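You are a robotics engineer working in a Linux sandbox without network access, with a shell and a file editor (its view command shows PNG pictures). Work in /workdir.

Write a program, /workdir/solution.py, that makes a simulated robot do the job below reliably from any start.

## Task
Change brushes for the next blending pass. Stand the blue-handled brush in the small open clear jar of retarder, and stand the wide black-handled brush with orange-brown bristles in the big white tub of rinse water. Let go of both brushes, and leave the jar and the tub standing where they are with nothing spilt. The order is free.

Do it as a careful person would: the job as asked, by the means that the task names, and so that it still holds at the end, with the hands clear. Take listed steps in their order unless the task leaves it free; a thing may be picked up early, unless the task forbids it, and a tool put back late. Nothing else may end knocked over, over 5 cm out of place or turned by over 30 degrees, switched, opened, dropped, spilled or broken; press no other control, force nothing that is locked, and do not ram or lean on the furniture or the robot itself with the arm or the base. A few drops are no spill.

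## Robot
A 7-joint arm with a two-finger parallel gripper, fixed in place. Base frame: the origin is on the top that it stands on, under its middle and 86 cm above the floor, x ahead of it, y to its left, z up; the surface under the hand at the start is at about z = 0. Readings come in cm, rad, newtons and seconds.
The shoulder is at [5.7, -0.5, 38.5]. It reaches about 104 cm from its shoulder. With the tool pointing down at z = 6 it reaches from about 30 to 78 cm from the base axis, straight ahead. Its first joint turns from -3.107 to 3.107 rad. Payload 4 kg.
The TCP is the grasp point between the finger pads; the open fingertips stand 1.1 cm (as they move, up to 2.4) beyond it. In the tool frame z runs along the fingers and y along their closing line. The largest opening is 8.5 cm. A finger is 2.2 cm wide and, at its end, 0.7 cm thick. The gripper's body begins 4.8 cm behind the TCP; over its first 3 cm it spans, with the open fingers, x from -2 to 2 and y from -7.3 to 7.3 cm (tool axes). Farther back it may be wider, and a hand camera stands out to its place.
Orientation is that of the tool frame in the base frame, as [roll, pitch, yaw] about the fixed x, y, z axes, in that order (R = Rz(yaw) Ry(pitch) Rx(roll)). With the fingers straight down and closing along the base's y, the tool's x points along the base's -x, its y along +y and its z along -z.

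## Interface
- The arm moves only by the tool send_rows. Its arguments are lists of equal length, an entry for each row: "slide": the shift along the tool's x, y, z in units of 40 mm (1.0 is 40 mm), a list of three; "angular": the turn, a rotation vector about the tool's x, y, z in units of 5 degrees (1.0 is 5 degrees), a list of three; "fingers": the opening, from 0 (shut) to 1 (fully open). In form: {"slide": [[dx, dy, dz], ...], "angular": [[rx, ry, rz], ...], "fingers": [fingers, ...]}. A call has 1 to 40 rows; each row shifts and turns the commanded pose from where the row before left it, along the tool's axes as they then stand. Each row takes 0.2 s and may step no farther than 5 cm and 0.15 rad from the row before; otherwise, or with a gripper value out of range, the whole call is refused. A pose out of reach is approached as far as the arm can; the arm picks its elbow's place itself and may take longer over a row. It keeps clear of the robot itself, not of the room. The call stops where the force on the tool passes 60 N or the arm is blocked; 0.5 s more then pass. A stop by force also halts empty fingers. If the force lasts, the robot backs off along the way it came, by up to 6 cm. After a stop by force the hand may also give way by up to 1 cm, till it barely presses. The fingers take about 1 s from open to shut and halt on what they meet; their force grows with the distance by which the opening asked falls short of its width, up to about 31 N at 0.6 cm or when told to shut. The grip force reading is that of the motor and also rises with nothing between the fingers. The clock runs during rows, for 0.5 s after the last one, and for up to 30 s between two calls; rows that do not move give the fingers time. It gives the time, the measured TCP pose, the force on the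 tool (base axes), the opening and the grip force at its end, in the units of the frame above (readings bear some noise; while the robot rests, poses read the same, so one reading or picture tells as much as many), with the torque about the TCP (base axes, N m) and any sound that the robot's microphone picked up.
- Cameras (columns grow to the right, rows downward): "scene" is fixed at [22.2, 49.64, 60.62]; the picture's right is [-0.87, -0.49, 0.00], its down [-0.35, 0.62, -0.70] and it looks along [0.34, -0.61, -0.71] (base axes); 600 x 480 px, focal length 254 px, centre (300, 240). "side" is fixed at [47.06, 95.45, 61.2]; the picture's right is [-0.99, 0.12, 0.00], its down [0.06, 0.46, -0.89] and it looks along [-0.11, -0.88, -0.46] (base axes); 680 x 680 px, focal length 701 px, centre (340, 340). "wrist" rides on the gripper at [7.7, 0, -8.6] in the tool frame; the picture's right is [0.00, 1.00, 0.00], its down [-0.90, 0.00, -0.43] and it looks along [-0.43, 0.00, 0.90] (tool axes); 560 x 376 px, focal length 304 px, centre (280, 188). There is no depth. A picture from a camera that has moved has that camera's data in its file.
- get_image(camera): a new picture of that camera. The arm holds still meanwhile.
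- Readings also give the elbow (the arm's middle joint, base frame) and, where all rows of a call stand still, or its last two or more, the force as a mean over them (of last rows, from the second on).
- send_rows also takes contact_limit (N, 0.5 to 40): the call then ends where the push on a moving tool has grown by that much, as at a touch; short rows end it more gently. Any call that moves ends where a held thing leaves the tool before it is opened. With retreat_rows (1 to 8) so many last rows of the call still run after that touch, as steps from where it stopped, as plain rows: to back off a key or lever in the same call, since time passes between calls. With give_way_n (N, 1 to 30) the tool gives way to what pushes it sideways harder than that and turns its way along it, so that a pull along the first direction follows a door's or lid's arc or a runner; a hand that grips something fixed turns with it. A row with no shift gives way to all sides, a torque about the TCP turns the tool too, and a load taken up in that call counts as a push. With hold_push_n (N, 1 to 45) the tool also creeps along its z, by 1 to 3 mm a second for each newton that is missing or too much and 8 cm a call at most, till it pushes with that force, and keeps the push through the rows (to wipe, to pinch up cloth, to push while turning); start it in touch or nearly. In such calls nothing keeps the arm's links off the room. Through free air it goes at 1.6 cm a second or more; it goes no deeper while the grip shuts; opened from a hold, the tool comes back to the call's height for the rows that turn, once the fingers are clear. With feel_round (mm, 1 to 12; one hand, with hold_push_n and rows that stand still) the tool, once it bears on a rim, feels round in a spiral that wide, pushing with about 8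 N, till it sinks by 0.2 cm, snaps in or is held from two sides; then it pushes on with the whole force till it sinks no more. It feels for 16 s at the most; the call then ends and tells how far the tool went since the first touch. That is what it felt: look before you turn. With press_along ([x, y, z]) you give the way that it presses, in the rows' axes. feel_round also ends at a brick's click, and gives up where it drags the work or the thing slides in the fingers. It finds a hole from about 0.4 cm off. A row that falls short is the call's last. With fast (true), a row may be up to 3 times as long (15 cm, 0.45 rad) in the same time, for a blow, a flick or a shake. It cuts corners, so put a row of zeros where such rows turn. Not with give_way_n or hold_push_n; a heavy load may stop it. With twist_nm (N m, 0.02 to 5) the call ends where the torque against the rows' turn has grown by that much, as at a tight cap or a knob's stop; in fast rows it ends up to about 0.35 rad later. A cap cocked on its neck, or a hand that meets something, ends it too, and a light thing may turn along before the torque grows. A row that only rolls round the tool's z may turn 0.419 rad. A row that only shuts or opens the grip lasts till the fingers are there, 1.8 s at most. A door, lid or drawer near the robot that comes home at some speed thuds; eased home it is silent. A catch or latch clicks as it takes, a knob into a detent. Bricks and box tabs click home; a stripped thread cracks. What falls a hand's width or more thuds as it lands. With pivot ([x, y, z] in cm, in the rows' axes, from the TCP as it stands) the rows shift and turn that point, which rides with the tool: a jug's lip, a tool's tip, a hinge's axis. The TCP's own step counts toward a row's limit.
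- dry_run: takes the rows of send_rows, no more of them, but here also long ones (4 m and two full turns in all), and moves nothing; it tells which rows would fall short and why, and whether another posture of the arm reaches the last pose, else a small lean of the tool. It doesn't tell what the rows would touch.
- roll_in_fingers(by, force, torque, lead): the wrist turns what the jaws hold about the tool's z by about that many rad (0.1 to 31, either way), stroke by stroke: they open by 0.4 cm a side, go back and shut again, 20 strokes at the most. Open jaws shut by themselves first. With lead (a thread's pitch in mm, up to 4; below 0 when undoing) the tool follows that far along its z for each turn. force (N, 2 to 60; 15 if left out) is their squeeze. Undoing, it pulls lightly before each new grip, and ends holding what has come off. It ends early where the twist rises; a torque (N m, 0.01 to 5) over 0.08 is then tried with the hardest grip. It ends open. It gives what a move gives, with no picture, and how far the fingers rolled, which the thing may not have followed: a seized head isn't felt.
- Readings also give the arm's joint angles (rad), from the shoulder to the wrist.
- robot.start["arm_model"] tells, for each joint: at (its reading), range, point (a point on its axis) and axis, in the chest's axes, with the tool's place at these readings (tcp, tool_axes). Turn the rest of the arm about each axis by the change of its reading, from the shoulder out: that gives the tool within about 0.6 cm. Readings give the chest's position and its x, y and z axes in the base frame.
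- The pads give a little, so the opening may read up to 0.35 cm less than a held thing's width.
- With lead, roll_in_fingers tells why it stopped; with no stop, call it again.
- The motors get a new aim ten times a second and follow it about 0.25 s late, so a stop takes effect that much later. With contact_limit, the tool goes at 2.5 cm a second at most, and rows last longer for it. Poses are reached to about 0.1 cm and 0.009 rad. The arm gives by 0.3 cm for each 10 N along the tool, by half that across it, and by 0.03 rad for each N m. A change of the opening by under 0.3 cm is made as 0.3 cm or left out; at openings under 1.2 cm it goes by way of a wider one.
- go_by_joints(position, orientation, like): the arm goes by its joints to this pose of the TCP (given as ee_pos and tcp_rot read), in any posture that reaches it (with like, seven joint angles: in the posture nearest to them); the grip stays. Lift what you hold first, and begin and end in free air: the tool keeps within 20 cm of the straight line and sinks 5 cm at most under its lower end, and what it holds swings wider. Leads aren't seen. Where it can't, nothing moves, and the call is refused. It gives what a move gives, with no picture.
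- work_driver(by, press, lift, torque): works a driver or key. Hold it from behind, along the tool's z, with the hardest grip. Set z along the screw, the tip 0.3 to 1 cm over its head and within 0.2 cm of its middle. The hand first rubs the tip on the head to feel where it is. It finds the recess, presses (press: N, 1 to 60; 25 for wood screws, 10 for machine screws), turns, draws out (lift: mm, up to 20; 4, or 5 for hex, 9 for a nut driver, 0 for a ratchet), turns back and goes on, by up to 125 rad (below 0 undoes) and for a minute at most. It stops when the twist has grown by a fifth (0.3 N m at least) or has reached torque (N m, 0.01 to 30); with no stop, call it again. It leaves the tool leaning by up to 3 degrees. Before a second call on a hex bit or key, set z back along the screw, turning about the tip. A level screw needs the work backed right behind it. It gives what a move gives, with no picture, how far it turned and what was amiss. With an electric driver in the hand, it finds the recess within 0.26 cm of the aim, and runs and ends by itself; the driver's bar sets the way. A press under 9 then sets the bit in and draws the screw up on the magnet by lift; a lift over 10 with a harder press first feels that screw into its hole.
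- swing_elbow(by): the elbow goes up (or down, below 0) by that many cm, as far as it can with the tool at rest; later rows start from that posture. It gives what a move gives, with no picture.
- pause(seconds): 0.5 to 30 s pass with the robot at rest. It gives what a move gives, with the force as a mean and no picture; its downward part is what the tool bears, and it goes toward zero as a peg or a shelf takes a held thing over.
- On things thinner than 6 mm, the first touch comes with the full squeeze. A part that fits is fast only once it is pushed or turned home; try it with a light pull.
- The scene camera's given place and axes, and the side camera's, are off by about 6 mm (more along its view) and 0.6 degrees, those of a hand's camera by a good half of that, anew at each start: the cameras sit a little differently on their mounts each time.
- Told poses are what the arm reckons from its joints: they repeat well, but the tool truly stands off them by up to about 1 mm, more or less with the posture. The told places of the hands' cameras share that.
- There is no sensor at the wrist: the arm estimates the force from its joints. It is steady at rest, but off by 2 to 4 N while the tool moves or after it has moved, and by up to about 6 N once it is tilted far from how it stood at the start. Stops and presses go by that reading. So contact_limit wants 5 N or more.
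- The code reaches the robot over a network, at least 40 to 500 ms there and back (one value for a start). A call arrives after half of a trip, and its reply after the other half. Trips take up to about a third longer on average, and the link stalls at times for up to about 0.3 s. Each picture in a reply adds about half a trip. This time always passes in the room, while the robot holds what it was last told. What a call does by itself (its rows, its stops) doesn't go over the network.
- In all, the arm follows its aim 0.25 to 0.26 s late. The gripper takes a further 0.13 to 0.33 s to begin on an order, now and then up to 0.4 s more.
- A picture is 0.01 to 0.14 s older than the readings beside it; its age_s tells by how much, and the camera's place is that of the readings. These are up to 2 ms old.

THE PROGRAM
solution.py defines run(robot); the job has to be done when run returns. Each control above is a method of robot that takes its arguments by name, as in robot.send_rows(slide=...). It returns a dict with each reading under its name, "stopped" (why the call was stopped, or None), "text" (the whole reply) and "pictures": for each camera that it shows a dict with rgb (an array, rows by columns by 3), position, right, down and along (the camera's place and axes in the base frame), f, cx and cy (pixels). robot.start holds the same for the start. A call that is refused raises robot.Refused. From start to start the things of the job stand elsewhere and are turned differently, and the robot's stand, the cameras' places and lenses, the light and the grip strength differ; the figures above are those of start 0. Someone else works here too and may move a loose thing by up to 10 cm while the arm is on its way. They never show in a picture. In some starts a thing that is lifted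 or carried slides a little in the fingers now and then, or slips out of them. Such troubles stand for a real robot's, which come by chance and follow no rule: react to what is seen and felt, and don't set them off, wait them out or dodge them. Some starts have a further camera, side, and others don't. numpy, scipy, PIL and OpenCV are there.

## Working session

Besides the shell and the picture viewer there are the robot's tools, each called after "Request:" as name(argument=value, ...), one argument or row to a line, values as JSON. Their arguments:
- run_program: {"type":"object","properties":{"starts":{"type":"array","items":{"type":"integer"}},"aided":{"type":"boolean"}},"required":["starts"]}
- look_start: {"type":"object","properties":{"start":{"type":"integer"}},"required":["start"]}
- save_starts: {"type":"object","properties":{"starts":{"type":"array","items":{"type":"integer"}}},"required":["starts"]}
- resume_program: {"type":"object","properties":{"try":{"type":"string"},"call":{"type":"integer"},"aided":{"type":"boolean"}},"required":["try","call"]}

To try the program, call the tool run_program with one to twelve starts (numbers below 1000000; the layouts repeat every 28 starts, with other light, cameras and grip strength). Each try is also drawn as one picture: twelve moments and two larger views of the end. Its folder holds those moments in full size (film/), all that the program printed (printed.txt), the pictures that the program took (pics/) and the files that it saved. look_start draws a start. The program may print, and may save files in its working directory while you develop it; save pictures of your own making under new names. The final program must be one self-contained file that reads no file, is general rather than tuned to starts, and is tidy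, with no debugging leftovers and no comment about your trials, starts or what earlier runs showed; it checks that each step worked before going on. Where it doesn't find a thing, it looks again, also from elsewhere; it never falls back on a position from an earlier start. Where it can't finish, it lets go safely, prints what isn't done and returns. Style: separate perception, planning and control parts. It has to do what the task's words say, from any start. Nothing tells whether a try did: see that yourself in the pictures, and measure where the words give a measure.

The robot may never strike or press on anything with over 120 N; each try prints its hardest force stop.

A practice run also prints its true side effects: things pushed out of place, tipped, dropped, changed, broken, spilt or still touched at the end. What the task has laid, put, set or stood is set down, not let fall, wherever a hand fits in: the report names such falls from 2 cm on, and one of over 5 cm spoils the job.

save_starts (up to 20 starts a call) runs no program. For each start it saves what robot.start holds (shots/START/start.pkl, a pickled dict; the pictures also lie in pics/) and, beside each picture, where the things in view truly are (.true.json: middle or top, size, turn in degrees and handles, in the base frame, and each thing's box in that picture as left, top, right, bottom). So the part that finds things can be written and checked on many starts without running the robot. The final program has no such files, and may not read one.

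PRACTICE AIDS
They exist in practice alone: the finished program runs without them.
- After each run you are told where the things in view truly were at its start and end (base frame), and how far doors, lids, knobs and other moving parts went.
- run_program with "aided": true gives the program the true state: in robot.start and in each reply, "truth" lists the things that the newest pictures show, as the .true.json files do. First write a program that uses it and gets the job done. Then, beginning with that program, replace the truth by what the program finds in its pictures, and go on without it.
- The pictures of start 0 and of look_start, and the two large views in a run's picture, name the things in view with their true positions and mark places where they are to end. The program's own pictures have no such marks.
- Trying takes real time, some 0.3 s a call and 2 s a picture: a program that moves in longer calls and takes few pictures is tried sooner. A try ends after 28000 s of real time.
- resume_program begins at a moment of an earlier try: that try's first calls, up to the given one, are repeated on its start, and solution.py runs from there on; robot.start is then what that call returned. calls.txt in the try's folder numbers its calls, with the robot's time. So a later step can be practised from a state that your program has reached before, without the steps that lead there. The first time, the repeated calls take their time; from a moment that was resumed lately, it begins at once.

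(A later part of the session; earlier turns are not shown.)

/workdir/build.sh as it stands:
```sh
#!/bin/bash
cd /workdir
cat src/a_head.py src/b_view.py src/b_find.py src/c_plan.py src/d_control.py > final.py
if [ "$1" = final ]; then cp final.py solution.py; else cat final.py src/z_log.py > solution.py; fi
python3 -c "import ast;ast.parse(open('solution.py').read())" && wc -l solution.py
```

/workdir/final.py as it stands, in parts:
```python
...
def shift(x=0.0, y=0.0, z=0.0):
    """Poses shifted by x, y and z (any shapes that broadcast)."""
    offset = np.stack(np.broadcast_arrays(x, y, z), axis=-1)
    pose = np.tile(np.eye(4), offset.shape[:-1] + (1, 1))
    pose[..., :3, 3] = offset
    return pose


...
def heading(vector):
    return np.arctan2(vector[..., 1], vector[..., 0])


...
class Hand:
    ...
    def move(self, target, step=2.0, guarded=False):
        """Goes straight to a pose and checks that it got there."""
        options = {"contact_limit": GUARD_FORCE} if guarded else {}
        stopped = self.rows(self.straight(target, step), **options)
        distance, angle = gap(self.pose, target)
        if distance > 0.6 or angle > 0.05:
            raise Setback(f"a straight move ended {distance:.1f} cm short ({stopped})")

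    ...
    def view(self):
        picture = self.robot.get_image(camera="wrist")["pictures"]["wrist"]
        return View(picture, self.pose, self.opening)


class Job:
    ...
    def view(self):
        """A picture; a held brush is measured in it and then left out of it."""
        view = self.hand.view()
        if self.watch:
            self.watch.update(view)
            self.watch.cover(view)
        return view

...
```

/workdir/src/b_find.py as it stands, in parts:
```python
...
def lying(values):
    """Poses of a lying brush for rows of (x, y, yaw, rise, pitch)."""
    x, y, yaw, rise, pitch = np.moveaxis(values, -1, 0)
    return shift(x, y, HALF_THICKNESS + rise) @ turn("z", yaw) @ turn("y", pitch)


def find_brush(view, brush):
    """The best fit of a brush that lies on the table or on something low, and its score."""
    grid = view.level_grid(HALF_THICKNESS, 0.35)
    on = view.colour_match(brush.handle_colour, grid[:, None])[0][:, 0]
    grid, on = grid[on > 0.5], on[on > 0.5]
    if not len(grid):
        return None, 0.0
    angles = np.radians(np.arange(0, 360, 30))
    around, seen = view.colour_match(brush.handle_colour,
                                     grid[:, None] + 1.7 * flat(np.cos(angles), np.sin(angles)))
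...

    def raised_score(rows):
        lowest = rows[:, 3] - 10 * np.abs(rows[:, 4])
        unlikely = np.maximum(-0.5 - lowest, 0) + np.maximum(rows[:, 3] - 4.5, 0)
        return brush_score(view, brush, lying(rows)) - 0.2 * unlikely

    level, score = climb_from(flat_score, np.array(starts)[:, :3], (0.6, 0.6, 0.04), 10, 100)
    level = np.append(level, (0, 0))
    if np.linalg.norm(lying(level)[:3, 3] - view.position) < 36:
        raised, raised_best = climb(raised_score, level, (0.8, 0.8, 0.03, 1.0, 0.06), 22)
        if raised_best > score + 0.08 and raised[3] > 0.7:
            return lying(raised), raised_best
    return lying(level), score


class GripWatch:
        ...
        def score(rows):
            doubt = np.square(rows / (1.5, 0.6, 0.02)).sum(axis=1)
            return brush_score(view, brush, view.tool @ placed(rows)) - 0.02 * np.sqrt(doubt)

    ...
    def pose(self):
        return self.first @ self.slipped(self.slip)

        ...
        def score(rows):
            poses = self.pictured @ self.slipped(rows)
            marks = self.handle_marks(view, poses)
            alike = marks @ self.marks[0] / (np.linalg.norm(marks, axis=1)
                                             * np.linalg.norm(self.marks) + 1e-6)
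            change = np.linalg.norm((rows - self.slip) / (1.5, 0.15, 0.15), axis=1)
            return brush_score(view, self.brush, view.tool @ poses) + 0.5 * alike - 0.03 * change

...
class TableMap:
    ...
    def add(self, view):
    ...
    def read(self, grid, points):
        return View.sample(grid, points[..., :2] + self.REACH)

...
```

```bash
cd /workdir && cat src/d_control.py
```

```text
# ======================================================================================
# Control
# ======================================================================================

TOUCH_FORCE = 7.0           # N
GUARD_FORCE = 12.0          # N
SURE = 0.76                 # a score that leaves no doubt about a thing
LIKELY = 0.5                # a score that is worth a closer look, or confirms an expected thing
FAINT = 0.4                 # a score under which a picture tells nothing
ROUNDS = 45                 # steps that one brush may take
PATIENCE = 15               # detours that one brush may take


class Hand:
    """Moves the robot and keeps its latest readings."""

    def __init__(self, robot):
        self.robot = robot
        self.state = robot.start
        self.asked = self.opening

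    @property
    def pose(self):
        pose = shift(*self.state["ee_pos"])
        pose[:3, :3] = Rotation.from_euler("xyz", self.state["tcp_rot"]).as_matrix()
        return pose

    @property
    def joints(self):
        return np.array(self.state["joint angles"])

    @property
    def opening(self):
        return self.state["opening"]

    @property
    def holds(self):
        return self.asked == 0 and 0.3 < self.opening < 2.8

    def rows(self, poses, **options):
        """Runs rows through the poses; gives why they were stopped, or None."""
        steps = invert(np.concatenate([self.pose[None], poses[:-1]])) @ poses
        rotvecs = Rotation.from_matrix(steps[:, :3, :3]).as_rotvec()
        try:
            self.state = self.robot.send_rows(
                slide=(steps[:, :3, 3] / 4).tolist(), angular=(np.degrees(rotvecs) / 5).tolist(),
                fingers=[min(self.asked / FULL_OPENING, 1.0)] * len(poses), **options)
        except self.robot.Refused as refusal:
            raise Setback(f"a straight move was refused ({refusal})") from refusal
        return self.state["stopped"]

    def straight(self, target, step):
        distance, angle = gap(self.pose, target)
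        count = np.clip(np.ceil(max(distance / step, angle / min(0.05 * step, 0.12))), 1, 40)
        return between(self.pose, target, int(count))

    def move(self, target, step=2.0, guarded=False):
        """Goes straight to a pose and checks that it got there."""
        options = {"contact_limit": GUARD_FORCE} if guarded else {}
        stopped = self.rows(self.straight(target, step), **options)
        distance, angle = gap(self.pose, target)
        if distance > 0.6 or angle > 0.05:
            raise Setback(f"a straight move ended {distance:.1f} cm short ({stopped})")

    def feel(self, target):
        """Creeps toward a pose until the tool is there or touches something."""
        self.rows(self.straight(target, 0.25), contact_limit=TOUCH_FORCE)

    def swing(self, target, joints):
        """Goes by the joints to a pose in the given posture; False if the robot refuses."""
        angles = Rotation.from_matrix(target[:3, :3]).as_euler("xyz")
        try:
            self.state = self.robot.go_by_joints(position=target[:3, 3].tolist(),
                                                 orientation=angles.tolist(), like=joints.tolist())
        except self.robot.Refused:
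            return False
        if self.state["stopped"] or gap(self.pose, target)[0] > 1.5:
            raise Setback(f"a free move did not get through ({self.state['stopped']})")
        return True

    def grip(self, opening):
        self.asked = opening
        self.rows(np.stack([self.pose] * 3))

    def rest(self):
        self.state = self.robot.pause(seconds=0.5)

    def view(self):
        picture = self.robot.get_image(camera="wrist")["pictures"]["wrist"]
        return View(picture, self.pose, self.opening)


class Job:
    """Takes the steps, checks each one, and goes on from what it sees after a setback."""

    def __init__(self, robot):
        self.hand = Hand(robot)
        self.arm = Arm(robot.start)
        self.table = TableMap()
        self.places = {}
        self.doubted = {thing for step in STEPS for thing in step}
        self.filled = set()
        self.planner = Planner(self.arm, self.table, self.places, self.filled)
        self.watch = None           # follows the brush in the fingers, if there is one
        self.trust_grip = False     # whether its pose is known well enough to aim it
        self.detours = 0            # times it was laid down, and setbacks other than slips

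    @property
    def load(self):
        return self.watch and Load(self.watch.brush, self.watch.pose)

    # ---- the course of the job ----

    def run(self):
        for brush, vessel in STEPS:
            if self.work(brush, vessel):
                print(f"The {brush.name} stands in the {vessel.name}.")
            else:
                self.give_up()
                print(f"NOT DONE: the {brush.name} was not stood in the {vessel.name}.")

    def work(self, brush, vessel):
        self.detours = 0
        for _ in range(ROUNDS):
            if self.detours >= PATIENCE:
                break
            self.planner.variety = np.clip(0.7 * (self.detours - 1), 0, 5)
            try:
                if self.advance(brush, vessel):
                    return True
            except Missing as missing:
                print(missing)
                break
            except Setback as setback:
                slipped = self.recover(vessel)
                print(f"The {brush.name} slipped out." if slipped else f"Setback: {setback}.")
                self.detours += not slipped
        return False

    def advance(self, brush, vessel):
        """Takes the next step with a brush; tells whether it is seen standing in its vessel."""
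        if vessel in self.filled:
            if self.seen_standing(brush, vessel):
                return True
            self.filled.discard(vessel)
            self.doubted |= {brush, vessel}
        if not self.watch and abs(self.hand.opening - WORK_OPENING) > 0.5:
            self.hand.grip(WORK_OPENING)
        self.locate(vessel)
        if not self.watch:
            self.locate(brush)
            self.pick(brush, vessel)
        way = self.trust_grip and self.planner.plan_stand(self.load, vessel, self.hand.joints)
        if way:
            self.stand(vessel, *way)
        else:
            self.lay_down()
            self.detours += 1
        return False

    def recover(self, vessel):
        """Brings the hand into free air after a setback; tells whether the brush slipped out."""
        self.hand.rest()
        slipped = bool(self.watch) and not self.hand.holds
        with suppress(Setback):
            if slipped:
                brush, pose = self.watch.brush, self.hand.pose @ self.watch.pose
                self.watch = None
                self.places[brush] = shift(*pose[:2, 3], HALF_THICKNESS)
                self.doubted.add(brush)
                self.hand.grip(WORK_OPENING)
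                tip = (pose @ shift(brush.tip))[:2, 3]
                if np.linalg.norm(tip - self.places[vessel][:2, 3]) < vessel.radius + 2:
                    self.filled.add(vessel)
                    self.hand.move(shift(z=3) @ self.hand.pose @ shift(z=-9), 1.0)
            elif not self.watch:
                self.hand.grip(WORK_OPENING)
            self.rise()
        return slipped

    def give_up(self):
        """Sets down a brush that is still held."""
        for _ in range(3):
            try:
                if self.watch:
                    self.lay_down()
            except Setback:
                with suppress(Setback):
                    self.rise()
                if not self.hand.holds:
                    self.watch = None
        if self.watch:
            with suppress(Setback):
                self.set_down(shift(z=-self.hand.pose[2, 3]) @ self.hand.pose)
                self.rise()

    # ---- moving about ----

    def rise(self):
        lack = 3.0 - self.planner.travel_room(self.hand.pose, self.load)
        if lack > 1:
            self.hand.move(shift(z=lack) @ self.hand.pose)

    def travel(self, goal):
        for q in self.planner.route(self.hand.joints, goal, self.load):
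            self.swing(q)

    def swing(self, goal, splits=3):
        """One straight move of the joints, taken in halves where the robot refuses it whole."""
        if not self.hand.swing(self.arm.forward(goal)[2], goal):
            if not splits:
                raise Setback("a free move was refused")
            self.swing((self.hand.joints + goal) / 2, splits - 1)
            self.swing(goal, splits - 1)
        self.check_hold()

    def check_hold(self):
        if self.watch and not self.hand.holds:
            raise Setback("the brush has left the fingers")

    # ---- finding things ----

    def view(self):
        """A picture; a held brush is measured in it and then left out of it."""
        view = self.hand.view()
        if self.watch:
            self.watch.update(view)
            self.watch.cover(view)
        return view

    def look_at(self, point, distance, bearing=None):
        joints = self.planner.plan_view(point, distance, self.load, self.hand.joints, bearing)
        if joints is None:
            return None
        self.travel(joints)
        return self.view()

    def locate(self, thing):
        if thing in self.doubted and thing in self.places:
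            self.inspect(thing, self.places[thing])
        if thing in self.doubted:
            self.search(thing)
        if thing in self.doubted:
            raise Missing(f"The {thing.name} was not found.")

    def accept(self, thing, place):
        self.places[thing] = place
        self.doubted.discard(thing)

    def inspect(self, thing, place):
        """Looks for a thing from close above a place, and again where it seems to be."""
        is_brush = isinstance(thing, Brush)
        for distance in (42, 38, 34) if is_brush else (31, 31, 28):
            view = self.look_at(place[:3, 3] + (0 if is_brush else 7) * UP, distance)
            found, score = find(view, thing) if view else (None, 0)
            if score < FAINT:
                return
            if score > SURE and (is_brush or gap(found, place)[0] < 4):
                self.accept(thing, found)
                return
            place = found

    def search(self, needed):
        """Sweeps the table until a thing is found, noting the other missing things on the way."""
        for sweep in self.planner.sweeps():
            sightings = {thing: [] for step in STEPS for thing in step if thing in self.doubted}
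            for tool in sweep:
                joints = self.planner.plan_pose(tool, self.load, self.hand.joints)
                if joints is not None:
                    self.travel(joints)
                    view = self.view()
                    self.table.add(view)
                    for thing, found in sightings.items():
                        found.append(find(view, thing))
            for thing, found in sightings.items():
                for place, score in sorted(found, key=lambda fit: -fit[1])[:2]:
                    if score > SURE and isinstance(thing, Brush):
                        self.accept(thing, place)
                    elif score > LIKELY:
                        self.inspect(thing, place)
                    if thing not in self.doubted:
                        break
            for brush, vessel in STEPS:
                if brush not in self.doubted and vessel not in self.filled:
                    self.table.erase(brush, self.places[brush])
            if needed not in self.doubted:
                return

    def seen_standing(self, brush, vessel):
        """Looks from above, and if need be from two sides, for the brush in the vessel."""
        outward = heading(self.places[vessel][:3, 3] - self.arm.shoulder)
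        for bearing in (None, outward + 2.2, outward - 2.2):
            view = self.look_at(self.places[vessel][:3, 3] + 10 * UP, 38, bearing)
            place, score = find_vessel(view, vessel, self.places[vessel], 14) if view else (None, 0)
            if score > LIKELY:
                self.places[vessel] = place
                if standing_score(view, brush, vessel, place) > 0.35:
                    return True
        return False

    # ---- picking a brush up ----

    def pick(self, brush, vessel):
        way = self.planner.plan_pick(brush, vessel, self.hand.joints)
        if not way:
            self.doubted.add(brush)
            raise Setback(f"no grasp of the {brush.name} is in reach")
        stroke, joints = way
        self.travel(joints)
        stroke, _ = self.aim_at_brush(brush, stroke)
        for _ in range(3):
            self.hand.move(stroke[1])
            stroke, correction = self.aim_at_brush(brush, stroke)
            if correction < 0.7:
                break
        place = self.places[brush]
        self.doubted.add(brush)
        self.hand.move(shift(z=0.6) @ stroke[2], 1.0, guarded=True)
        self.hand.feel(shift(z=-0.7 if lies_flat(place) else -1.7) @ stroke[2])
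        self.hand.move(shift(z=0.3) @ self.hand.pose)
        self.hand.grip(0)
        if not self.hand.holds:
            raise Setback("the fingers did not shut on the handle")
        watch = GripWatch(self.hand.view(), brush, place)
        if abs(watch.offset) > 2.5:
            raise Setback("the fingers shut on another part of the handle")
        self.watch, self.trust_grip = watch, lies_flat(place) and watch.score > FAINT
        self.doubted.discard(brush)
        self.hand.move(shift(z=3) @ self.hand.pose, 1.0)
        self.check_hold()
        self.hand.move(stroke[3])
        self.check_hold()

    def aim_at_brush(self, brush, stroke):
        """A pick stroke corrected by a new picture, and the size of the correction."""
        place, score = find_brush(self.view(), brush)
        distance, angle = gap(place, self.places[brush]) if score > LIKELY else (np.inf, 0)
        if distance > 2.5 or angle > 0.2:
            self.doubted.add(brush)
            raise Setback(f"the {brush.name} is not where it was seen")
        stroke = place @ invert(self.places[brush]) @ stroke
        self.places[brush] = place
        return stroke, distance + 10 * angle

    # ---- setting a brush down ----

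    def aim_load(self, stroke):
        """A picture, and a stroke corrected for what the brush has slipped since it was planned."""
        before = self.watch.pose
        view = self.view()
        if self.watch.score < LIKELY:
            self.hand.rest()
            self.check_hold()
        return view, stroke @ before @ invert(self.watch.pose)

    def lay_down(self):
        way = self.planner.plan_lay(self.load, self.hand.joints)
        if not way:
            raise Setback("no free spot is in reach")
        stroke, joints = way
        self.travel(joints)
        _, stroke = self.aim_load(stroke)
        self.hand.move(shift(z=3.5) @ stroke[1])
        self.check_hold()
        self.set_down(shift(z=-0.4 if self.trust_grip else -2.0) @ stroke[1])
        self.hand.move(stroke[2])
        self.hand.move(stroke[3])

    def set_down(self, lowest):
        """Lowers the held brush until it touches, and lets go."""
        self.hand.feel(lowest)
        self.check_hold()
        self.hand.move(shift(z=0.15) @ self.hand.pose)
        pose = self.hand.pose @ self.watch.pose
        self.places[self.watch.brush] = lying(np.array([*pose[:2, 3], heading(pose[:3, 0]), 0, 0]))
        self.watch = None
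        self.hand.grip(WORK_OPENING)

    def check_vessel(self, view, vessel, within, least):
        """Makes sure that a picture from the side shows the vessel where it is held to be."""
        place, score = find_vessel(view, vessel, self.places[vessel], within)
        if score > least:
            offset = place[:3, 3] - self.places[vessel][:3, 3]
            ahead, aside, _ = turn("z", -heading(place[:3, 3] - view.position))[:3, :3] @ offset
            if abs(ahead) < 2.4 and abs(aside) < 1.3:
                return
        self.doubted.add(vessel)
        raise Setback(f"the {vessel.name} is not where it was seen")

    def aim_bristles(self, stroke):
        """As aim_load, for a brush that has to be seen well and may not have slipped far."""
        view, aimed = self.aim_load(stroke)
        distance, angle = gap(aimed[2], stroke[2])
        if self.watch.score < FAINT:
            self.trust_grip = False
            raise Setback("the brush in the fingers is not seen well")
        if distance > 3 or angle > 0.15:
            raise Setback("the brush has shifted in the fingers")
        return view, aimed

    def stand(self, vessel, stroke, joints):
        self.travel(joints)
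        view, stroke = self.aim_bristles(stroke)
        self.check_vessel(view, vessel, within=14, least=0.35)
        for pose in stroke[1:3]:
            self.hand.move(pose)
            self.check_hold()
        _, stroke = self.aim_bristles(stroke)
        if gap(self.hand.pose, stroke[2])[0] > 0.4:
            self.hand.move(stroke[2], 1.0)
        self.doubted.add(vessel)
        self.hand.move(stroke[3], 1.0, guarded=True)
        self.hand.move(shift(z=2.5) @ stroke[4], 1.0, guarded=True)
        self.hand.feel(shift(z=-0.3) @ stroke[4])
        self.check_hold()
        self.check_vessel(self.hand.view(), vessel, within=2, least=0.2)
        self.doubted.discard(vessel)
        self.watch = None
        self.filled.add(vessel)
        self.hand.grip(WORK_OPENING)
        self.hand.move(stroke[5], 1.0)
        self.hand.move(shift(z=8) @ stroke[5])


def run(robot):
    Job(robot).run()
```

```bash
cd /workdir && python3 - <<'EOF'
import re
p='src/b_find.py'; s=open(p).read()
s=s.replace('''def find_brush(view, brush):
    """The best fit of a brush that lies on the table or on something low, and its score."""''','''def find_brush(view, brush, may_be_raised=True):
    """The best fit of a brush that lies on the table or on something low, and its score."""''')
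s=s.replace('''    if np.linalg.norm(lying(level)[:3, 3] - view.position) < 36:
''','''    if may_be_raised and np.linalg.norm(lying(level)[:3, 3] - view.position) < 36:
''')
s=s.replace("raised[3] > 0.7:","raised[3] > 1.0:")
open(p,'w').write(s)
p='src/d_control.py'; s=open(p).read()
s=s.replace('''        self.filled = set()
        self.planner''','''        self.filled = set()
        self.laid = set()           # brushes that were last let go of on plain cloth
        self.planner''')
s=s.replace('''        self.doubted.discard(brush)
        self.hand.move(shift(z=3) @ self.hand.pose, 1.0)
''','''        self.doubted.discard(brush)
        self.laid.discard(brush)
        self.hand.move(shift(z=3) @ self.hand.pose, 1.0)
''')
s=s.replace('''        place, score = find_brush(self.view(), brush)
''','''        place, score = find_brush(self.view(), brush, may_be_raised=brush not in self.laid)
''')
s=s.replace('''        pose = self.hand.pose @ self.watch.pose
        self.places[self.watch.brush] = lying(np.array([*pose[:2, 3], heading(pose[:3, 0]), 0, 0]))
        self.watch = None
''','''        brush, pose = self.watch.brush, self.hand.pose @ self.watch.pose
        self.places[brush] = lying(np.array([*pose[:2, 3], heading(pose[:3, 0]), 0, 0]))
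        self.laid.add(brush)
        self.watch = None
''')
s=s.replace('''        self.doubted.add(vessel)
        self.hand.move(stroke[3], 1.0, guarded=True)
''','''        self.doubted.add(vessel)
        self.trust_grip = False
        self.hand.move(stroke[3], 1.0, guarded=True)
''')
open(p,'w').write(s)
EOF
cat src/z_log.py; ./build.sh; awk 'length>100' final.py
```

```text
import pickle as _pk, sys as _sys, traceback as _tb
LOG=[];CALLS=[];_LINES=[];TRUTH={};_T=[0]
NAMES={WIDE_BRUSH:'wide flat brush',BLUE_BRUSH:'blue flat brush',TUB:'rinse water tub',JAR:'drying retarder jar'}
def print(*a): _LINES.append('%5.1f '%_T[0]+' '.join(map(str,a)))
def _tp(T,name):
    t=T.get(name);b=T.get(name+' bristles')
    if t is None: return None
    c=np.array(t['centre'])
    if 'brush' not in name: return shift(*c[:2])
    if c[2]<0.8 or b is None: return shift(*c)@turn('z',np.radians(t['yaw']))
    x=np.array(b['pivot'])-c;x/=np.linalg.norm(x);y=np.array(b['axis']);y=y-x*(x@y);y/=np.linalg.norm(y)
    P=shift(*c);P[:3,:3]=np.stack([x,y,np.cross(x,y)],1);return P
def _fresh(): return {t['name']:t for t in LOG[-1]['truth'] or []}
def _r(x): return np.round(x,2).tolist()
_view=Hand.view
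def _v(s):
    v=_view(s);f=_sys._getframe(1);names=[]
    while f and len(names)<4: names.append(f.f_code.co_name);f=f.f_back
    tag=[n for n in names if n not in('view','look_at','aim_load')][0];j=_JOB[0]
    LOG[-1].update(tag=tag,tool=s.pose,opening=s.opening,load=j.load and (j.load.brush.name,j.load.pose));return v
Hand.view=_v
def _wrap(fn):
    def g(view,thing,*a):
        P,s=fn(view,thing,*a);Q=_tp(_fresh(),NAMES[thing]);e=''
        if P is not None and Q is not None: D=invert(Q)@P;e='err %s %.1f'%(_r(D[:3,3]),np.degrees(heading(D[:3,0])))
        if LOG[-1]['tag']!='search' or s>.5: print('  #%d'%(len(LOG)-1),LOG[-1]['tag'],thing.name,'%.2f'%s,P is not None and _r(P[:3,3]),e)
        return P,s
    return g
find_brush=_wrap(find_brush);find_vessel=_wrap(find_vessel)
def _werr(w,view):
    T=_fresh();n=NAMES[w.brush];e=''
    if n in T and n+' bristles' in T:
        Q=_tp(T,n);P=view.tool@w.pose
        e='tip err %s'%_r((invert(P@shift(w.brush.tip))@Q@shift(w.brush.tip))[:3,3])
    print('  #%d'%(len(LOG)-1),LOG[-1]['tag'],'held %.2f'%w.score,'slip',_r(w.slip),e)
_gi,_gu,_ss=GripWatch.__init__,GripWatch.update,standing_score
def _i(s,v,*a): _gi(s,v,*a);_werr(s,v)
def _u(s,v): _gu(s,v);_werr(s,v)
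GripWatch.__init__,GripWatch.update=_i,_u
def standing_score(*a): s=_ss(*a);print('  standing %.2f'%s);return s
_feel=Hand.feel
def _f(s,t): _feel(s,t);r=bool(s.state['stopped']);print('  feel',_sys._getframe(1).f_code.co_name,r,'%.2f'%(s.pose[2,3]-t[2,3]),s.state['contact_force']);return r
Hand.feel=_f
class _Spy:
    def __init__(s,r): s._r=r;s.start=r.start;s.Refused=r.Refused;s._up(r.start)
    def _up(s,r):
        for t in r.get('truth') or []:
            o=TRUTH.get(t['name'])
            if o and 'size' in t and 'bristles' not in t['name'] and np.linalg.norm(np.array(o['centre'])-t['centre'])>0.5 and ('brush' not in t['name'] or (t['centre'][2]<1.5 and o['centre'][2]<1.5)): print('   TRUTH moved',t['name'],o['centre'],t['centre'],o.get('yaw'),t.get('yaw'))
            TRUTH[t['name']]=t
    def __getattr__(s,n):
        f=getattr(s._r,n)
        def g(**k):
            try: r=f(**k)
            except s.Refused as e: print('   REFUSED',n,e);raise
            _T[0]=r.get('time_s',_T[0]);s._up(r)
            if n=='get_image':
                p=r['pictures'][k['camera']];LOG.append(dict(camera=k['camera'],t=_T[0],pic={a:b for a,b in p.items() if a!='rgb'},truth=r.get('truth'),all=dict(TRUTH)))
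            else:
                extra=[l for l in r['text'].split('\n') if 'sound' in l or 'heard' in l]
                CALLS.append((_T[0],n,r['ee_pos'],r['joint angles'],np.round(k.get('like',[]),2).tolist(),r['opening'],r['contact_force'],r['stopped'],extra))
                if r['stopped'] and 'changed by as much' not in r['stopped'] or extra: print('   STOP',n,str(r['stopped'])[:70],extra,r['ee_pos'])
            return r
        return g
_JOB=[]
def run(robot):
    import builtins
    try: _JOB.append(Job(_Spy(robot)));_JOB[0].run()
    except Exception: print('CRASH',_tb.format_exc())
    finally:
        open('notes.txt','w').write('\n'.join(_LINES))
        _pk.dump(LOG,open('log.pkl','wb'));open('moves.txt','w').write('\n'.join(map(str,CALLS)))
        builtins.print('\n'.join(l for l in _LINES if l[6]!=' '))
1523 solution.py
```

```bash
cd /workdir && sed -i 's/def g(view,thing,\*a):/def g(view,thing,*a,**k):/; s/P,s=fn(view,thing,\*a);/P,s=fn(view,thing,*a,**k);/' src/z_log.py && ./build.sh
```

```text
1523 solution.py
```

Request:
run_program(
  starts=[120,125,126,127,128,129],
  aided=true,
)

```text
start 120: the program ran to its end; ended at 226 s after 143 calls; force stops 0; side effects: none; picture: runs/015_start120/film.png
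truly, at the start (base frame, cm): blue flat brush middle [49.4, 47.0, 0.6], turned -165.0 degrees; drying retarder jar middle [68.0, 57.3, 4.1], turned -9.0 degrees; wide flat brush middle [39.5, 13.4, 0.6], turned 53.0 degrees; rinse water tub middle [75.9, -16.7, 5.9], turned -78.0 degrees; blue flat brush bristles middle [39.3, 44.3, 0.4], turned to 0.4 degrees (shut 0.0, open 55.0)
truly, at the end (base frame, cm): blue flat brush middle [70.9, 59.1, 10.9], turned -147.0 degrees; drying retarder jar middle [68.0, 57.3, 4.1], turned -9.0 degrees; wide flat brush middle [78.9, -19.6, 11.6], turned 135.0 degrees; rinse water tub middle [75.9, -16.7, 5.9], turned -78.0 degrees; blue flat brush bristles middle [66.5, 56.2, 1.8], turned to 0.7 degrees (shut 0.0, open 55.0)
truly, parts that move: blue flat brush bristles turns from 0 (shut) to 55 (open) degrees: 0.4 at the start, 0 to 0.7 on the way, 0.7 at the end; mist bottle button slides from 0 (shut) to 6 (open) mm: -0 at the start, -0 to -0 on the way, -0 at the end; glasses left arm turns from 0 (shut) to 77 (open) degrees: -0 at the start, -0 to -0 on the way, -0 at the end; glasses right arm turns from 0 (shut) to 87 (open) degrees: 0 at the start, 0 to 0 on the way, 0 at the end; wide flat brush bristles turns from 0 (shut) to 55 (open) degrees: 0.6 at the start, -0.1 to 0.6 on the way, 0.1 at the end
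 43.7 The wide brush slipped out.
 63.7 Setback: the fingers shut on another part of the handle.
145.0 The wide brush stands in the rinse tub.
225.9 The blue brush stands in the retarder jar.

start 125: the program ran to its end; ended at 264 s after 141 calls; force stops 0; side effects: none; picture: runs/015_start125/film.png
truly, at the start (base frame, cm): blue flat brush middle [40.8, 46.3, 0.6], turned 2.0 degrees; drying retarder jar middle [72.5, 72.1, 4.1], turned 69.0 degrees; wide flat brush middle [28.0, 21.9, 0.6], turned 75.0 degrees; rinse water tub middle [72.4, -13.1, 5.9], turned -78.0 degrees; wide flat brush bristles middle [30.9, 32.9, 0.6], turned to 0.6 degrees (shut 0.0, open 55.0)
truly, at the end (base frame, cm): blue flat brush middle [70.2, 69.4, 11.0], turned 51.0 degrees; drying retarder jar middle [72.5, 72.1, 4.1], turned 69.0 degrees; wide flat brush middle [76.1, -15.2, 11.6], turned 154.0 degrees; rinse water tub middle [72.3, -13.1, 5.9], turned -78.0 degrees; blue flat brush bristles middle [73.5, 73.5, 1.9], turned to -0.8 degrees (shut 0.0, open 55.0)
truly, parts that move: wide flat brush bristles turns from 0 (shut) to 55 (open) degrees: 0.6 at the start, -36.8 to 0.6 on the way, -0.1 at the end; mist bottle button slides from 0 (shut) to 6 (open) mm: -0 at the start, -0 to -0 on the way, -0 at the end; glasses left arm turns from 0 (shut) to 77 (open) degrees: -0 at the start, -0 to -0 on the way, -0 at the end; glasses right arm turns from 0 (shut) to 87 (open) degrees: 0 at the start, 0 to 0 on the way, 0 at the end; blue flat brush bristles turns from 0 (shut) to 55 (open) degrees: 0.4 at the start, -6.4 to 0.9 on the way, -0.8 at the end
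127.1 The wide brush stands in the rinse tub.
155.7 The blue brush slipped out.
181.5 The blue brush slipped out.
207.1 The blue brush slipped out.
263.5 The blue brush stands in the retarder jar.

start 126: the program ran to its end; ended at 219 s after 121 calls; force stops 0; side effects: none; picture: runs/015_start126/film.png
truly, at the start (base frame, cm): blue flat brush middle [30.1, 33.5, 0.6], turned 12.0 degrees; drying retarder jar middle [48.9, 50.3, 4.1], turned -67.0 degrees; wide flat brush middle [38.5, 14.9, 0.6], turned 72.0 degrees; rinse water tub middle [72.8, -18.4, 5.9], turned -170.0 degrees; striped study canvas middle [41.7, -18.4, 0.9], turned -129.0 degrees; cobalt blue tube cap middle [42.7, -3.3, 2.0], turned -117.0 degrees; primary yellow tube cap middle [29.9, -13.4, 2.0], turned -123.0 degrees; primary yellow paint tube middle [33.8, -8.3, 1.1], turned -123.0 degrees; cobalt blue paint tube middle [46.0, 2.3, 1.1], turned -117.0 degrees
truly, at the end (base frame, cm): blue flat brush middle [48.3, 53.7, 11.0], turned -83.0 degrees; drying retarder jar middle [48.9, 50.3, 4.1], turned -67.0 degrees; wide flat brush middle [74.9, -22.3, 11.8], turned 111.0 degrees; rinse water tub middle [72.8, -18.4, 5.9], turned -170.0 degrees; blue flat brush bristles middle [49.0, 48.5, 1.8], turned to 0.6 degrees (shut 0.0, open 55.0)
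truly, parts that move: blue flat brush bristles turns from 0 (shut) to 55 (open) degrees: 0.4 at the start, 0 to 0.6 on the way, 0.6 at the end; mist bottle button slides from 0 (shut) to 6 (open) mm: -0 at the start, -0 to -0 on the way, -0 at the end; glasses right arm turns from 0 (shut) to 87 (open) degrees: 0 at the start, 0 to 0 on the way, 0 at the end; glasses left arm turns from 0 (shut) to 77 (open) degrees: -0 at the start, -0 to -0 on the way, -0 at the end; wide flat brush bristles turns from 0 (shut) to 55 (open) degrees: 0.6 at the start, -13.3 to 0.6 on the way, 0 at the end
 58.9 The wide brush slipped out.
116.0 The wide brush slipped out.
164.3 The wide brush stands in the rinse tub.
218.5 The blue brush stands in the retarder jar.

start 127: the program ran to its end; ended at 201 s after 118 calls; force stops 0; side effects: none; picture: runs/015_start127/film.png
truly, at the start (base frame, cm): blue flat brush middle [37.1, 30.6, 0.6], turned 38.0 degrees; drying retarder jar middle [59.8, 42.6, 4.1], turned 3.0 degrees; wide flat brush middle [37.2, 18.3, 0.6], turned 40.0 degrees; rinse water tub middle [72.8, -22.6, 5.9], turned -108.0 degrees; wide flat brush bristles middle [45.8, 25.7, 0.6], turned to 0.6 degrees (shut 0.0, open 55.0); mist bottle button middle [68.7, -4.0, 9.7], slid to -0.0 (shut 0.0, open 0.6); clear plastic wrapper middle [65.9, 16.7, 1.1], its own corners [[72.9, 24.9, 0.0], [55.6, 20.1, 0.3], [58.9, 8.4, 0.0], [76.0, 13.0, 0.0]], 87% lying open; mist bottle pump head middle [68.7, -4.0, 4.7], turned 115.0 degrees; cobalt blue paint tube middle [42.5, -1.3, 1.1], turned -117.0 degrees; black canvas label middle [67.2, 7.0, 0.1], its own corners [[74.5, 12.4, 0.8], [58.1, 7.7, 0.0], [59.9, 1.6, 0.0], [76.2, 6.2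, 0.9]], 100% lying open; blue flat brush bristles middle [45.3, 37.1, 0.4], turned to 0.4 degrees (shut 0.0, open 55.0); cobalt blue tube cap middle [39.2, -6.8, 2.0], turned -117.0 degrees; mist bottle middle [68.7, -4.0, 3.7], turned 115.0 degrees
truly, at the end (base frame, cm): blue flat brush middle [63.2, 42.9, 10.9], turned -173.0 degrees; drying retarder jar middle [59.8, 42.6, 4.1], turned 3.0 degrees; wide flat brush middle [75.1, -26.2, 11.6], turned 124.0 degrees; rinse water tub middle [72.8, -22.6, 5.9], turned -108.0 degrees; blue flat brush bristles middle [58.0, 42.2, 1.8], turned to 0.7 degrees (shut 0.0, open 55.0); clear plastic wrapper middle [65.9, 16.7, 1.1], its own corners [[72.9, 24.9, 0.0], [55.6, 20.1, 0.3], [58.9, 8.4, 0.0], [76.0, 13.0, 0.0]], 87% lying open
truly, parts that move: wide flat brush bristles turns from 0 (shut) to 55 (open) degrees: 0.6 at the start, -25.2 to 0.6 on the way, -0 at the end; mist bottle button slides from 0 (shut) to 6 (open) mm: -0 at the start, -0 to -0 on the way, -0 at the end; blue flat brush bristles turns from 0 (shut) to 55 (open) degrees: 0.4 at the start, -21.6 to 0.7 on the way, 0.7 at the end; glasses left arm turns from 0 (shut) to 77 (open) degrees: -0 at the start, -0 to -0 on the way, -0 at the end; glasses right arm turns from 0 (shut) to 87 (open) degrees: 0 at the start, 0 to 0 on the way, 0 at the end
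 37.5 Setback: the wide brush is not where it was seen.
121.0 The wide brush stands in the rinse tub.
200.5 The blue brush stands in the retarder jar.

start 128: the program ran to its end; ended at 227 s after 104 calls; force stops 0; side effects: none; picture: runs/015_start128/film.png
truly, at the start (base frame, cm): blue flat brush middle [48.0, 37.7, 0.6], turned 65.0 degrees; drying retarder jar middle [69.2, 55.0, 4.1], turned -50.0 degrees; wide flat brush middle [21.3, 15.5, 0.6], turned 36.0 degrees; rinse water tub middle [72.6, -15.5, 5.9], turned -136.0 degrees; wide flat brush bristles middle [30.4, 22.3, 0.6], turned to 0.6 degrees (shut 0.0, open 55.0); blue flat brush bristles middle [52.3, 47.3, 0.4], turned to 0.4 degrees (shut 0.0, open 55.0)
truly, at the end (base frame, cm): blue flat brush middle [71.8, 57.2, 10.9], turned -140.0 degrees; drying retarder jar middle [69.2, 55.0, 4.1], turned -50.0 degrees; wide flat brush middle [75.8, -18.4, 11.6], turned 140.0 degrees; rinse water tub middle [72.6, -15.5, 5.9], turned -136.0 degrees; blue flat brush bristles middle [67.8, 53.7, 1.8], turned to 0.8 degrees (shut 0.0, open 55.0); clear plastic wrapper middle [69.4, 20.3, 1.1], its own corners [[76.5, 28.5, 0.0], [59.1, 23.6, 0.3], [62.4, 12.0, 0.0], [79.5, 16.6, 0.0]], 87% lying open; black canvas label middle [70.8, 10.5, 0.1], its own corners [[78.0, 15.9, 0.8], [61.7, 11.3, 0.0], [63.4, 5.1, 0.0], [79.8, 9.8, 0.9]], 100% lying open
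truly, parts that move: wide flat brush bristles turns from 0 (shut) to 55 (open) degrees: 0.6 at the start, -23 to 0.6 on the way, -0.1 at the end; blue flat brush bristles turns from 0 (shut) to 55 (open) degrees: 0.4 at the start, -23.7 to 0.8 on the way, 0.8 at the end; mist bottle button slides from 0 (shut) to 6 (open) mm: -0 at the start, -0 to -0 on the way, -0 at the end; glasses left arm turns from 0 (shut) to 77 (open) degrees: -0 at the start, -0 to -0 on the way, -0 at the end; glasses right arm turns from 0 (shut) to 87 (open) degrees: 0 at the start, 0 to 0 on the way, 0 at the end
 54.6 The wide brush slipped out.
159.8 The wide brush stands in the rinse tub.
226.6 The blue brush stands in the retarder jar.

start 129: the program ran to its end; ended at 194 s after 120 calls; force stops 0; side effects: none; picture: runs/015_start129/film.png
truly, at the start (base frame, cm): blue flat brush middle [39.6, 36.1, 0.6], turned 113.0 degrees; drying retarder jar middle [74.9, 60.3, 4.1], turned -70.0 degrees; wide flat brush middle [25.2, 21.2, 0.6], turned -81.0 degrees; rinse water tub middle [73.3, -13.7, 5.9], turned 135.0 degrees; blue flat brush bristles middle [35.4, 45.7, 0.4], turned to 0.4 degrees (shut 0.0, open 55.0)
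truly, at the end (base frame, cm): blue flat brush middle [77.5, 62.5, 10.9], turned -141.0 degrees; drying retarder jar middle [74.9, 60.3, 4.1], turned -70.0 degrees; wide flat brush middle [76.4, -16.6, 11.6], turned 141.0 degrees; rinse water tub middle [73.3, -13.7, 5.9], turned 135.0 degrees; blue flat brush bristles middle [73.5, 59.1, 1.8], turned to 0.7 degrees (shut 0.0, open 55.0)
truly, parts that move: blue flat brush bristles turns from 0 (shut) to 55 (open) degrees: 0.4 at the start, -4.7 to 0.7 on the way, 0.7 at the end; mist bottle button slides from 0 (shut) to 6 (open) mm: -0 at the start, -0 to -0 on the way, -0 at the end; glasses left arm turns from 0 (shut) to 77 (open) degrees: -0 at the start, -0 to -0 on the way, -0 at the end; glasses right arm turns from 0 (shut) to 87 (open) degrees: 0 at the start, 0 to 0 on the way, 0 at the end; wide flat brush bristles turns from 0 (shut) to 55 (open) degrees: 0.6 at the start, -18.5 to 0.6 on the way, -0.1 at the end
 52.8 The wide brush slipped out.
 78.3 Setback: the brush has shifted in the fingers.
103.5 The wide brush stands in the rinse tub.
123.9 The blue brush slipped out.
145.3 The blue brush slipped out.
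194.2 The blue brush stands in the retarder jar.
```

```bash
cd /workdir && cat runs/015_start120/notes.txt | cut -c1-170 | head -80; echo; cat runs/015_start127/notes.txt | cut -c1-170 | head -40
```

```text
  4.0   #0 search blue brush 1.08 [49.49, 47.3, 0.6] err [-0.16, -0.27, 0.0] 0.2
  4.0   #0 search retarder jar 0.91 [68.63, 57.61, 0.0] err [0.63, 0.31, 0.0] 0.0
  7.1   #1 search wide brush 1.10 [39.58, 13.37, 0.6] err [0.02, -0.08, 0.0] -0.3
  7.1   #1 search blue brush 1.09 [49.47, 47.43, 0.6] err [-0.18, -0.4, 0.0] 0.6
  7.1   #1 search retarder jar 0.80 [68.26, 57.61, 0.0] err [0.26, 0.31, 0.0] 0.0
 10.1   #2 search wide brush 0.90 [39.74, 13.76, 0.6] err [0.43, 0.02, 0.0] -0.5
 13.1   #3 search wide brush 0.63 [40.05, 14.08, 0.6] err [0.87, -0.02, 0.0] -0.8
 13.1   #3 search rinse tub 1.00 [76.37, -16.56, 0.0] err [0.47, 0.14, 0.0] 0.0
 16.3   #4 search retarder jar 0.72 [50.17, -40.05, 0.0] err [-17.83, -97.35, 0.0] 0.0
 20.3   #5 inspect rinse tub 1.28 [76.04, -16.12, 0.0] err [0.14, 0.58, 0.0] 0.0
 24.2   #6 inspect retarder jar 1.11 [68.37, 57.85, 0.0] err [0.37, 0.55, 0.0] 0.0
 27.1   #7 aim_at_brush wide brush 0.92 [39.99, 13.84, 0.6] err [0.65, -0.12, 0.0] 0.1
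 29.6   #8 aim_at_brush wide brush 0.78 [40.05, 14.05, 0.6] err [0.85, -0.05, 0.0] -0.2
 34.1   feel pick True 0.37 [-0.5, -1.7, 2.0]
 36.7   #9 pick held 0.60 slip [0.0, 0.0, 0.0] tip err [-0.08, -0.06, 0.0]
 39.5    STOP send_rows stopped in row 3: the held thing left the tool; the commanded pose is  [] [41.07, 15.51, 11.32]
 43.7 The wide brush slipped out.
 46.0   #10 inspect wide brush 1.07 [40.33, 13.96, 0.6] err [0.46, -0.18, 0.0] 0.2
 48.7   #11 aim_at_brush wide brush 0.93 [40.35, 14.18, 0.6] err [0.66, -0.07, 0.0] 0.7
 51.2    TRUTH moved wide flat brush [39.9, 13.8, 0.6] [40.4, 14.5, 0.6] 53.0 53.0
 51.2   #12 aim_at_brush wide brush 0.74 [40.5, 14.31, 0.6] err [-0.09, -0.2, 0.0] 0.2
 53.7    TRUTH moved wide flat brush [40.4, 14.5, 0.6] [43.4, 20.0, 0.6] 53.0 51.0
 55.7   feel pick True 0.38 [0.5, -0.6, 2.7]
 58.3    TRUTH moved wide flat brush [43.4, 20.0, 0.6] [44.2, 19.5, 0.6] 51.0 55.0
 58.3   #13 pick held 0.28 slip [0.0, 0.0, 0.0] tip err [1.34, 0.45, -0.0]
 63.7 Setback: the fingers shut on another part of the handle.
 65.8   #14 inspect wide brush 0.79 [44.63, 19.9, 0.6] err [0.58, -0.14, 0.0] -0.2
 68.4   #15 aim_at_brush wide brush 1.04 [44.79, 20.25, 1.77] err [0.95, -0.07, 1.17] -0.3
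 70.7   #16 aim_at_brush wide brush 0.80 [44.62, 19.97, 0.6] err [0.63, -0.08, 0.0] -0.8
 71.9   #17 aim_at_brush wide brush 0.86 [44.85, 20.43, 1.79] err [1.13, -0.02, 1.19] -0.4
 73.1   #18 aim_at_brush wide brush 0.80 [44.77, 20.13, 0.6] err [0.84, -0.12, 0.0] -0.9
 78.2   feel pick True 0.37 [0.2, -2.6, 1.5]
 80.7   #19 pick held 0.55 slip [0.0, 0.0, 0.0] tip err [-0.61, 0.53, -0.0]
 86.9   #20 lay_down held 0.81 slip [0.01, 0.01, 0.0] tip err [-0.63, 0.44, 0.06]
 93.1   feel set_down True 0.38 [0.1, -1.6, 1.1]
103.4   #21 aim_at_brush wide brush 1.14 [50.14, 25.24, 0.6] err [0.62, -0.14, 0.0] -0.2
105.7   #22 aim_at_brush wide brush 0.78 [50.1, 25.53, 0.6] err [0.92, -0.19, 0.0] -0.6
109.9   feel pick False 0.41 [-0.2, -1.6, 6.7]
112.9   #23 pick held 0.67 slip [0.0, 0.0, 0.0] tip err [-1.29, 0.31, -0.0]
121.2   #24 aim_bristles held 1.06 slip [0.13, 0.04, 0.0] tip err [-1.38, 0.16, 0.07]
121.2   #24 aim_bristles rinse tub 0.77 [75.17, -16.12, 0.0] err [-0.73, 0.58, 0.0] 0.0
125.2   #25 aim_bristles held 1.10 slip [0.13, 0.04, -0.0] tip err [-1.38, 0.23, -0.0]
134.4   feel stand False -0.07 [-0.7, -2.4, 0.7]
134.4   #26 stand rinse tub 0.56 [75.61, -16.24, 0.0] err [-0.29, 0.46, 0.0] 0.0
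145.0   #27 seen_standing rinse tub 1.07 [76.45, -16.71, 0.0] err [0.55, -0.01, 0.0] 0.0
145.0   standing 0.70
145.0 The wide brush stands in the rinse tub.
150.7   #28 aim_at_brush blue brush 1.18 [48.86, 47.04, 2.14] err [0.52, -0.18, 1.54] 0.0
152.8   #29 aim_at_brush blue brush 1.16 [48.8, 47.01, 1.88] err [0.58, -0.16, 1.28] -0.2
154.2   #30 aim_at_brush blue brush 1.10 [48.7, 46.97, 1.91] err [0.69, -0.15, 1.31] -0.2
159.3   feel pick False 0.14 [0.0, -3.6, 4.8]
161.8   #31 pick held 0.54 slip [0.0, 0.0, 0.0] tip err [-0.57, 0.21, -0.95]
168.9   #32 lay_down held 0.91 slip [-0.13, -0.0, 0.03] tip err [-0.59, 0.08, -1.32]
173.7   feel set_down True 3.36 [0.2, -2.7, 3.0]
183.4   #33 aim_at_brush blue brush 1.14 [51.71, 26.57, 0.6] err [0.31, -0.19, 0.0] 0.1
185.5   #34 aim_at_brush blue brush 0.99 [51.46, 26.94, 0.6] err [0.76, -0.17, 0.0] -0.1
190.0   feel pick True 0.42 [0.2, -1.7, 0.4]
192.8   #35 pick held 0.72 slip [0.0, 0.0, 0.0] tip err [-0.81, 0.24, -0.0]
202.4   #36 aim_bristles held 0.95 slip [0.05, -0.01, -0.0] tip err [-0.83, 0.37, -0.35]
202.4   #36 aim_bristles retarder jar 0.72 [67.75, 57.55, 0.0] err [-0.25, 0.25, 0.0] 0.0
206.2   #37 aim_bristles held 1.04 slip [0.05, -0.01, 0.0] tip err [-0.82, 0.31, -0.42]
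213.5   feel stand False -0.08 [0.9, -2.6, 0.2]
213.5   #38 stand retarder jar 0.45 [67.81, 57.09, 0.0] err [-0.19, -0.21, 0.0] 0.0
225.9   #39 seen_standing retarder jar 0.87 [68.44, 57.85, 0.0] err [0.44, 0.55, 0.0] 0.0
225.9   standing 0.70
225.9 The blue brush stands in the retarder jar.

  4.8   #0 search wide brush 0.70 [36.93, 17.86, 0.6] err [-0.49, -0.16, 0.0] 0.3
  4.8   #0 search blue brush 1.08 [36.86, 30.15, 0.6] err [-0.46, -0.21, 0.0] 0.2
  8.0   #1 search wide brush 1.13 [36.91, 18.04, 0.6] err [-0.39, -0.01, 0.0] -0.6
  8.0   #1 search blue brush 1.09 [36.79, 30.42, 0.6] err [-0.36, 0.05, 0.0] -0.4
  8.0   #1 search retarder jar 0.99 [59.36, 42.04, 0.0] err [-0.44, -0.56, 0.0] 0.0
 10.8   #2 search wide brush 0.91 [37.11, 18.05, 0.6] err [-0.23, -0.14, 0.0] -0.1
 10.8   #2 search blue brush 0.71 [36.86, 30.51, 0.6] err [-0.25, 0.08, 0.0] -1.3
 14.1   #3 search wide brush 0.54 [36.5, 17.84, 0.6] err [-0.83, 0.1, 0.0] -0.5
 14.1   #3 search rinse tub 1.04 [72.08, -22.32, 0.0] err [-0.72, 0.28, 0.0] 0.0
 17.2   #4 search retarder jar 0.70 [48.56, -40.66, 0.0] err [-11.24, -83.26, 0.0] 0.0
 21.1   #5 inspect rinse tub 1.22 [72.72, -22.64, 0.0] err [-0.08, -0.04, 0.0] 0.0
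 24.6   #6 inspect retarder jar 1.11 [59.77, 42.65, 0.0] err [-0.03, 0.05, 0.0] 0.0
 30.4   #7 aim_at_brush wide brush 0.94 [36.81, 18.31, 0.6] err [-0.3, 0.26, 0.0] -0.2
 32.9    TRUTH moved wide flat brush [37.2, 18.3, 0.6] [35.5, 18.1, 0.6] 40.0 38.0
 32.9    TRUTH moved wide flat brush [35.5, 18.1, 0.6] [31.9, 17.6, 0.6] 38.0 33.0
 32.9   #8 aim_at_brush wide brush 0.97 [32.76, 17.74, 0.6] err [0.79, -0.35, 0.0] 1.2
 34.7    TRUTH moved wide flat brush [31.9, 17.6, 0.6] [31.0, 17.6, 0.6] 33.0 31.0
 37.5 Setback: the wide brush is not where it was seen.
 39.7   #9 inspect wide brush 1.15 [30.65, 17.79, 0.6] err [-0.2, 0.34, 0.0] -0.8
 42.7   #10 aim_at_brush wide brush 0.97 [30.71, 17.66, 0.6] err [-0.22, 0.2, 0.0] -0.7
 45.3   #11 aim_at_brush wide brush 0.84 [30.77, 17.55, 0.6] err [-0.22, 0.08, 0.0] -0.8
 49.9   feel pick True 0.43 [0.8, -0.2, 3.5]
 52.5   #12 pick held 0.75 slip [0.0, 0.0, 0.0] tip err [0.14, 0.14, 0.0]
 59.4   #13 lay_down held 0.96 slip [-0.07, -0.0, 0.02] tip err [0.14, 0.08, -0.14]
 65.9   feel set_down True 0.43 [0.7, 0.1, 1.9]
 78.1   #14 aim_at_brush wide brush 1.15 [48.04, 17.75, 0.6] err [0.05, 0.26, 0.0] -0.3
 80.5   #15 aim_at_brush wide brush 1.02 [48.2, 17.72, 0.6] err [0.03, 0.1, 0.0] -0.3
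 84.9   feel pick False 0.43 [-1.9, -4.7, 7.4]
 87.7   #16 pick held 0.82 slip [0.0, 0.0, 0.0] tip err [-0.01, -0.25, -0.0]
 97.4   #17 aim_bristles held 1.28 slip [0.09, 0.01, -0.0] tip err [-0.09, -0.25, 0.01]
 97.4   #17 aim_bristles rinse tub 0.80 [72.65, -22.88, 0.0] err [-0.15, -0.28, 0.0] 0.0
101.4   #18 aim_bristles held 1.29 slip [0.04, 0.0, -0.0] tip err [-0.11, -0.12, -0.06]
110.5   feel stand False 0.06 [1.4, 0.2, 3.0]
110.5   #19 stand rinse tub 0.48 [73.06, -22.88, 0.0] err [0.26, -0.28, 0.0] 0.0
121.0   #20 seen_standing rinse tub 1.15 [72.54, -22.52, 0.0] err [-0.26, 0.08, 0.0] 0.0
121.0   standing 0.70
121.0 The wide brush stands in the rinse tub.
125.5   #21 aim_at_brush blue brush 1.02 [36.57, 30.58, 0.6] err [-0.43, 0.32, 0.0] 0.0
127.9   #22 aim_at_brush blue brush 0.82 [36.71, 30.42, 0.6] err [-0.42, 0.1, 0.0] -0.3
132.6   feel pick True 0.43 [0.3, -1.9, 1.6]
```

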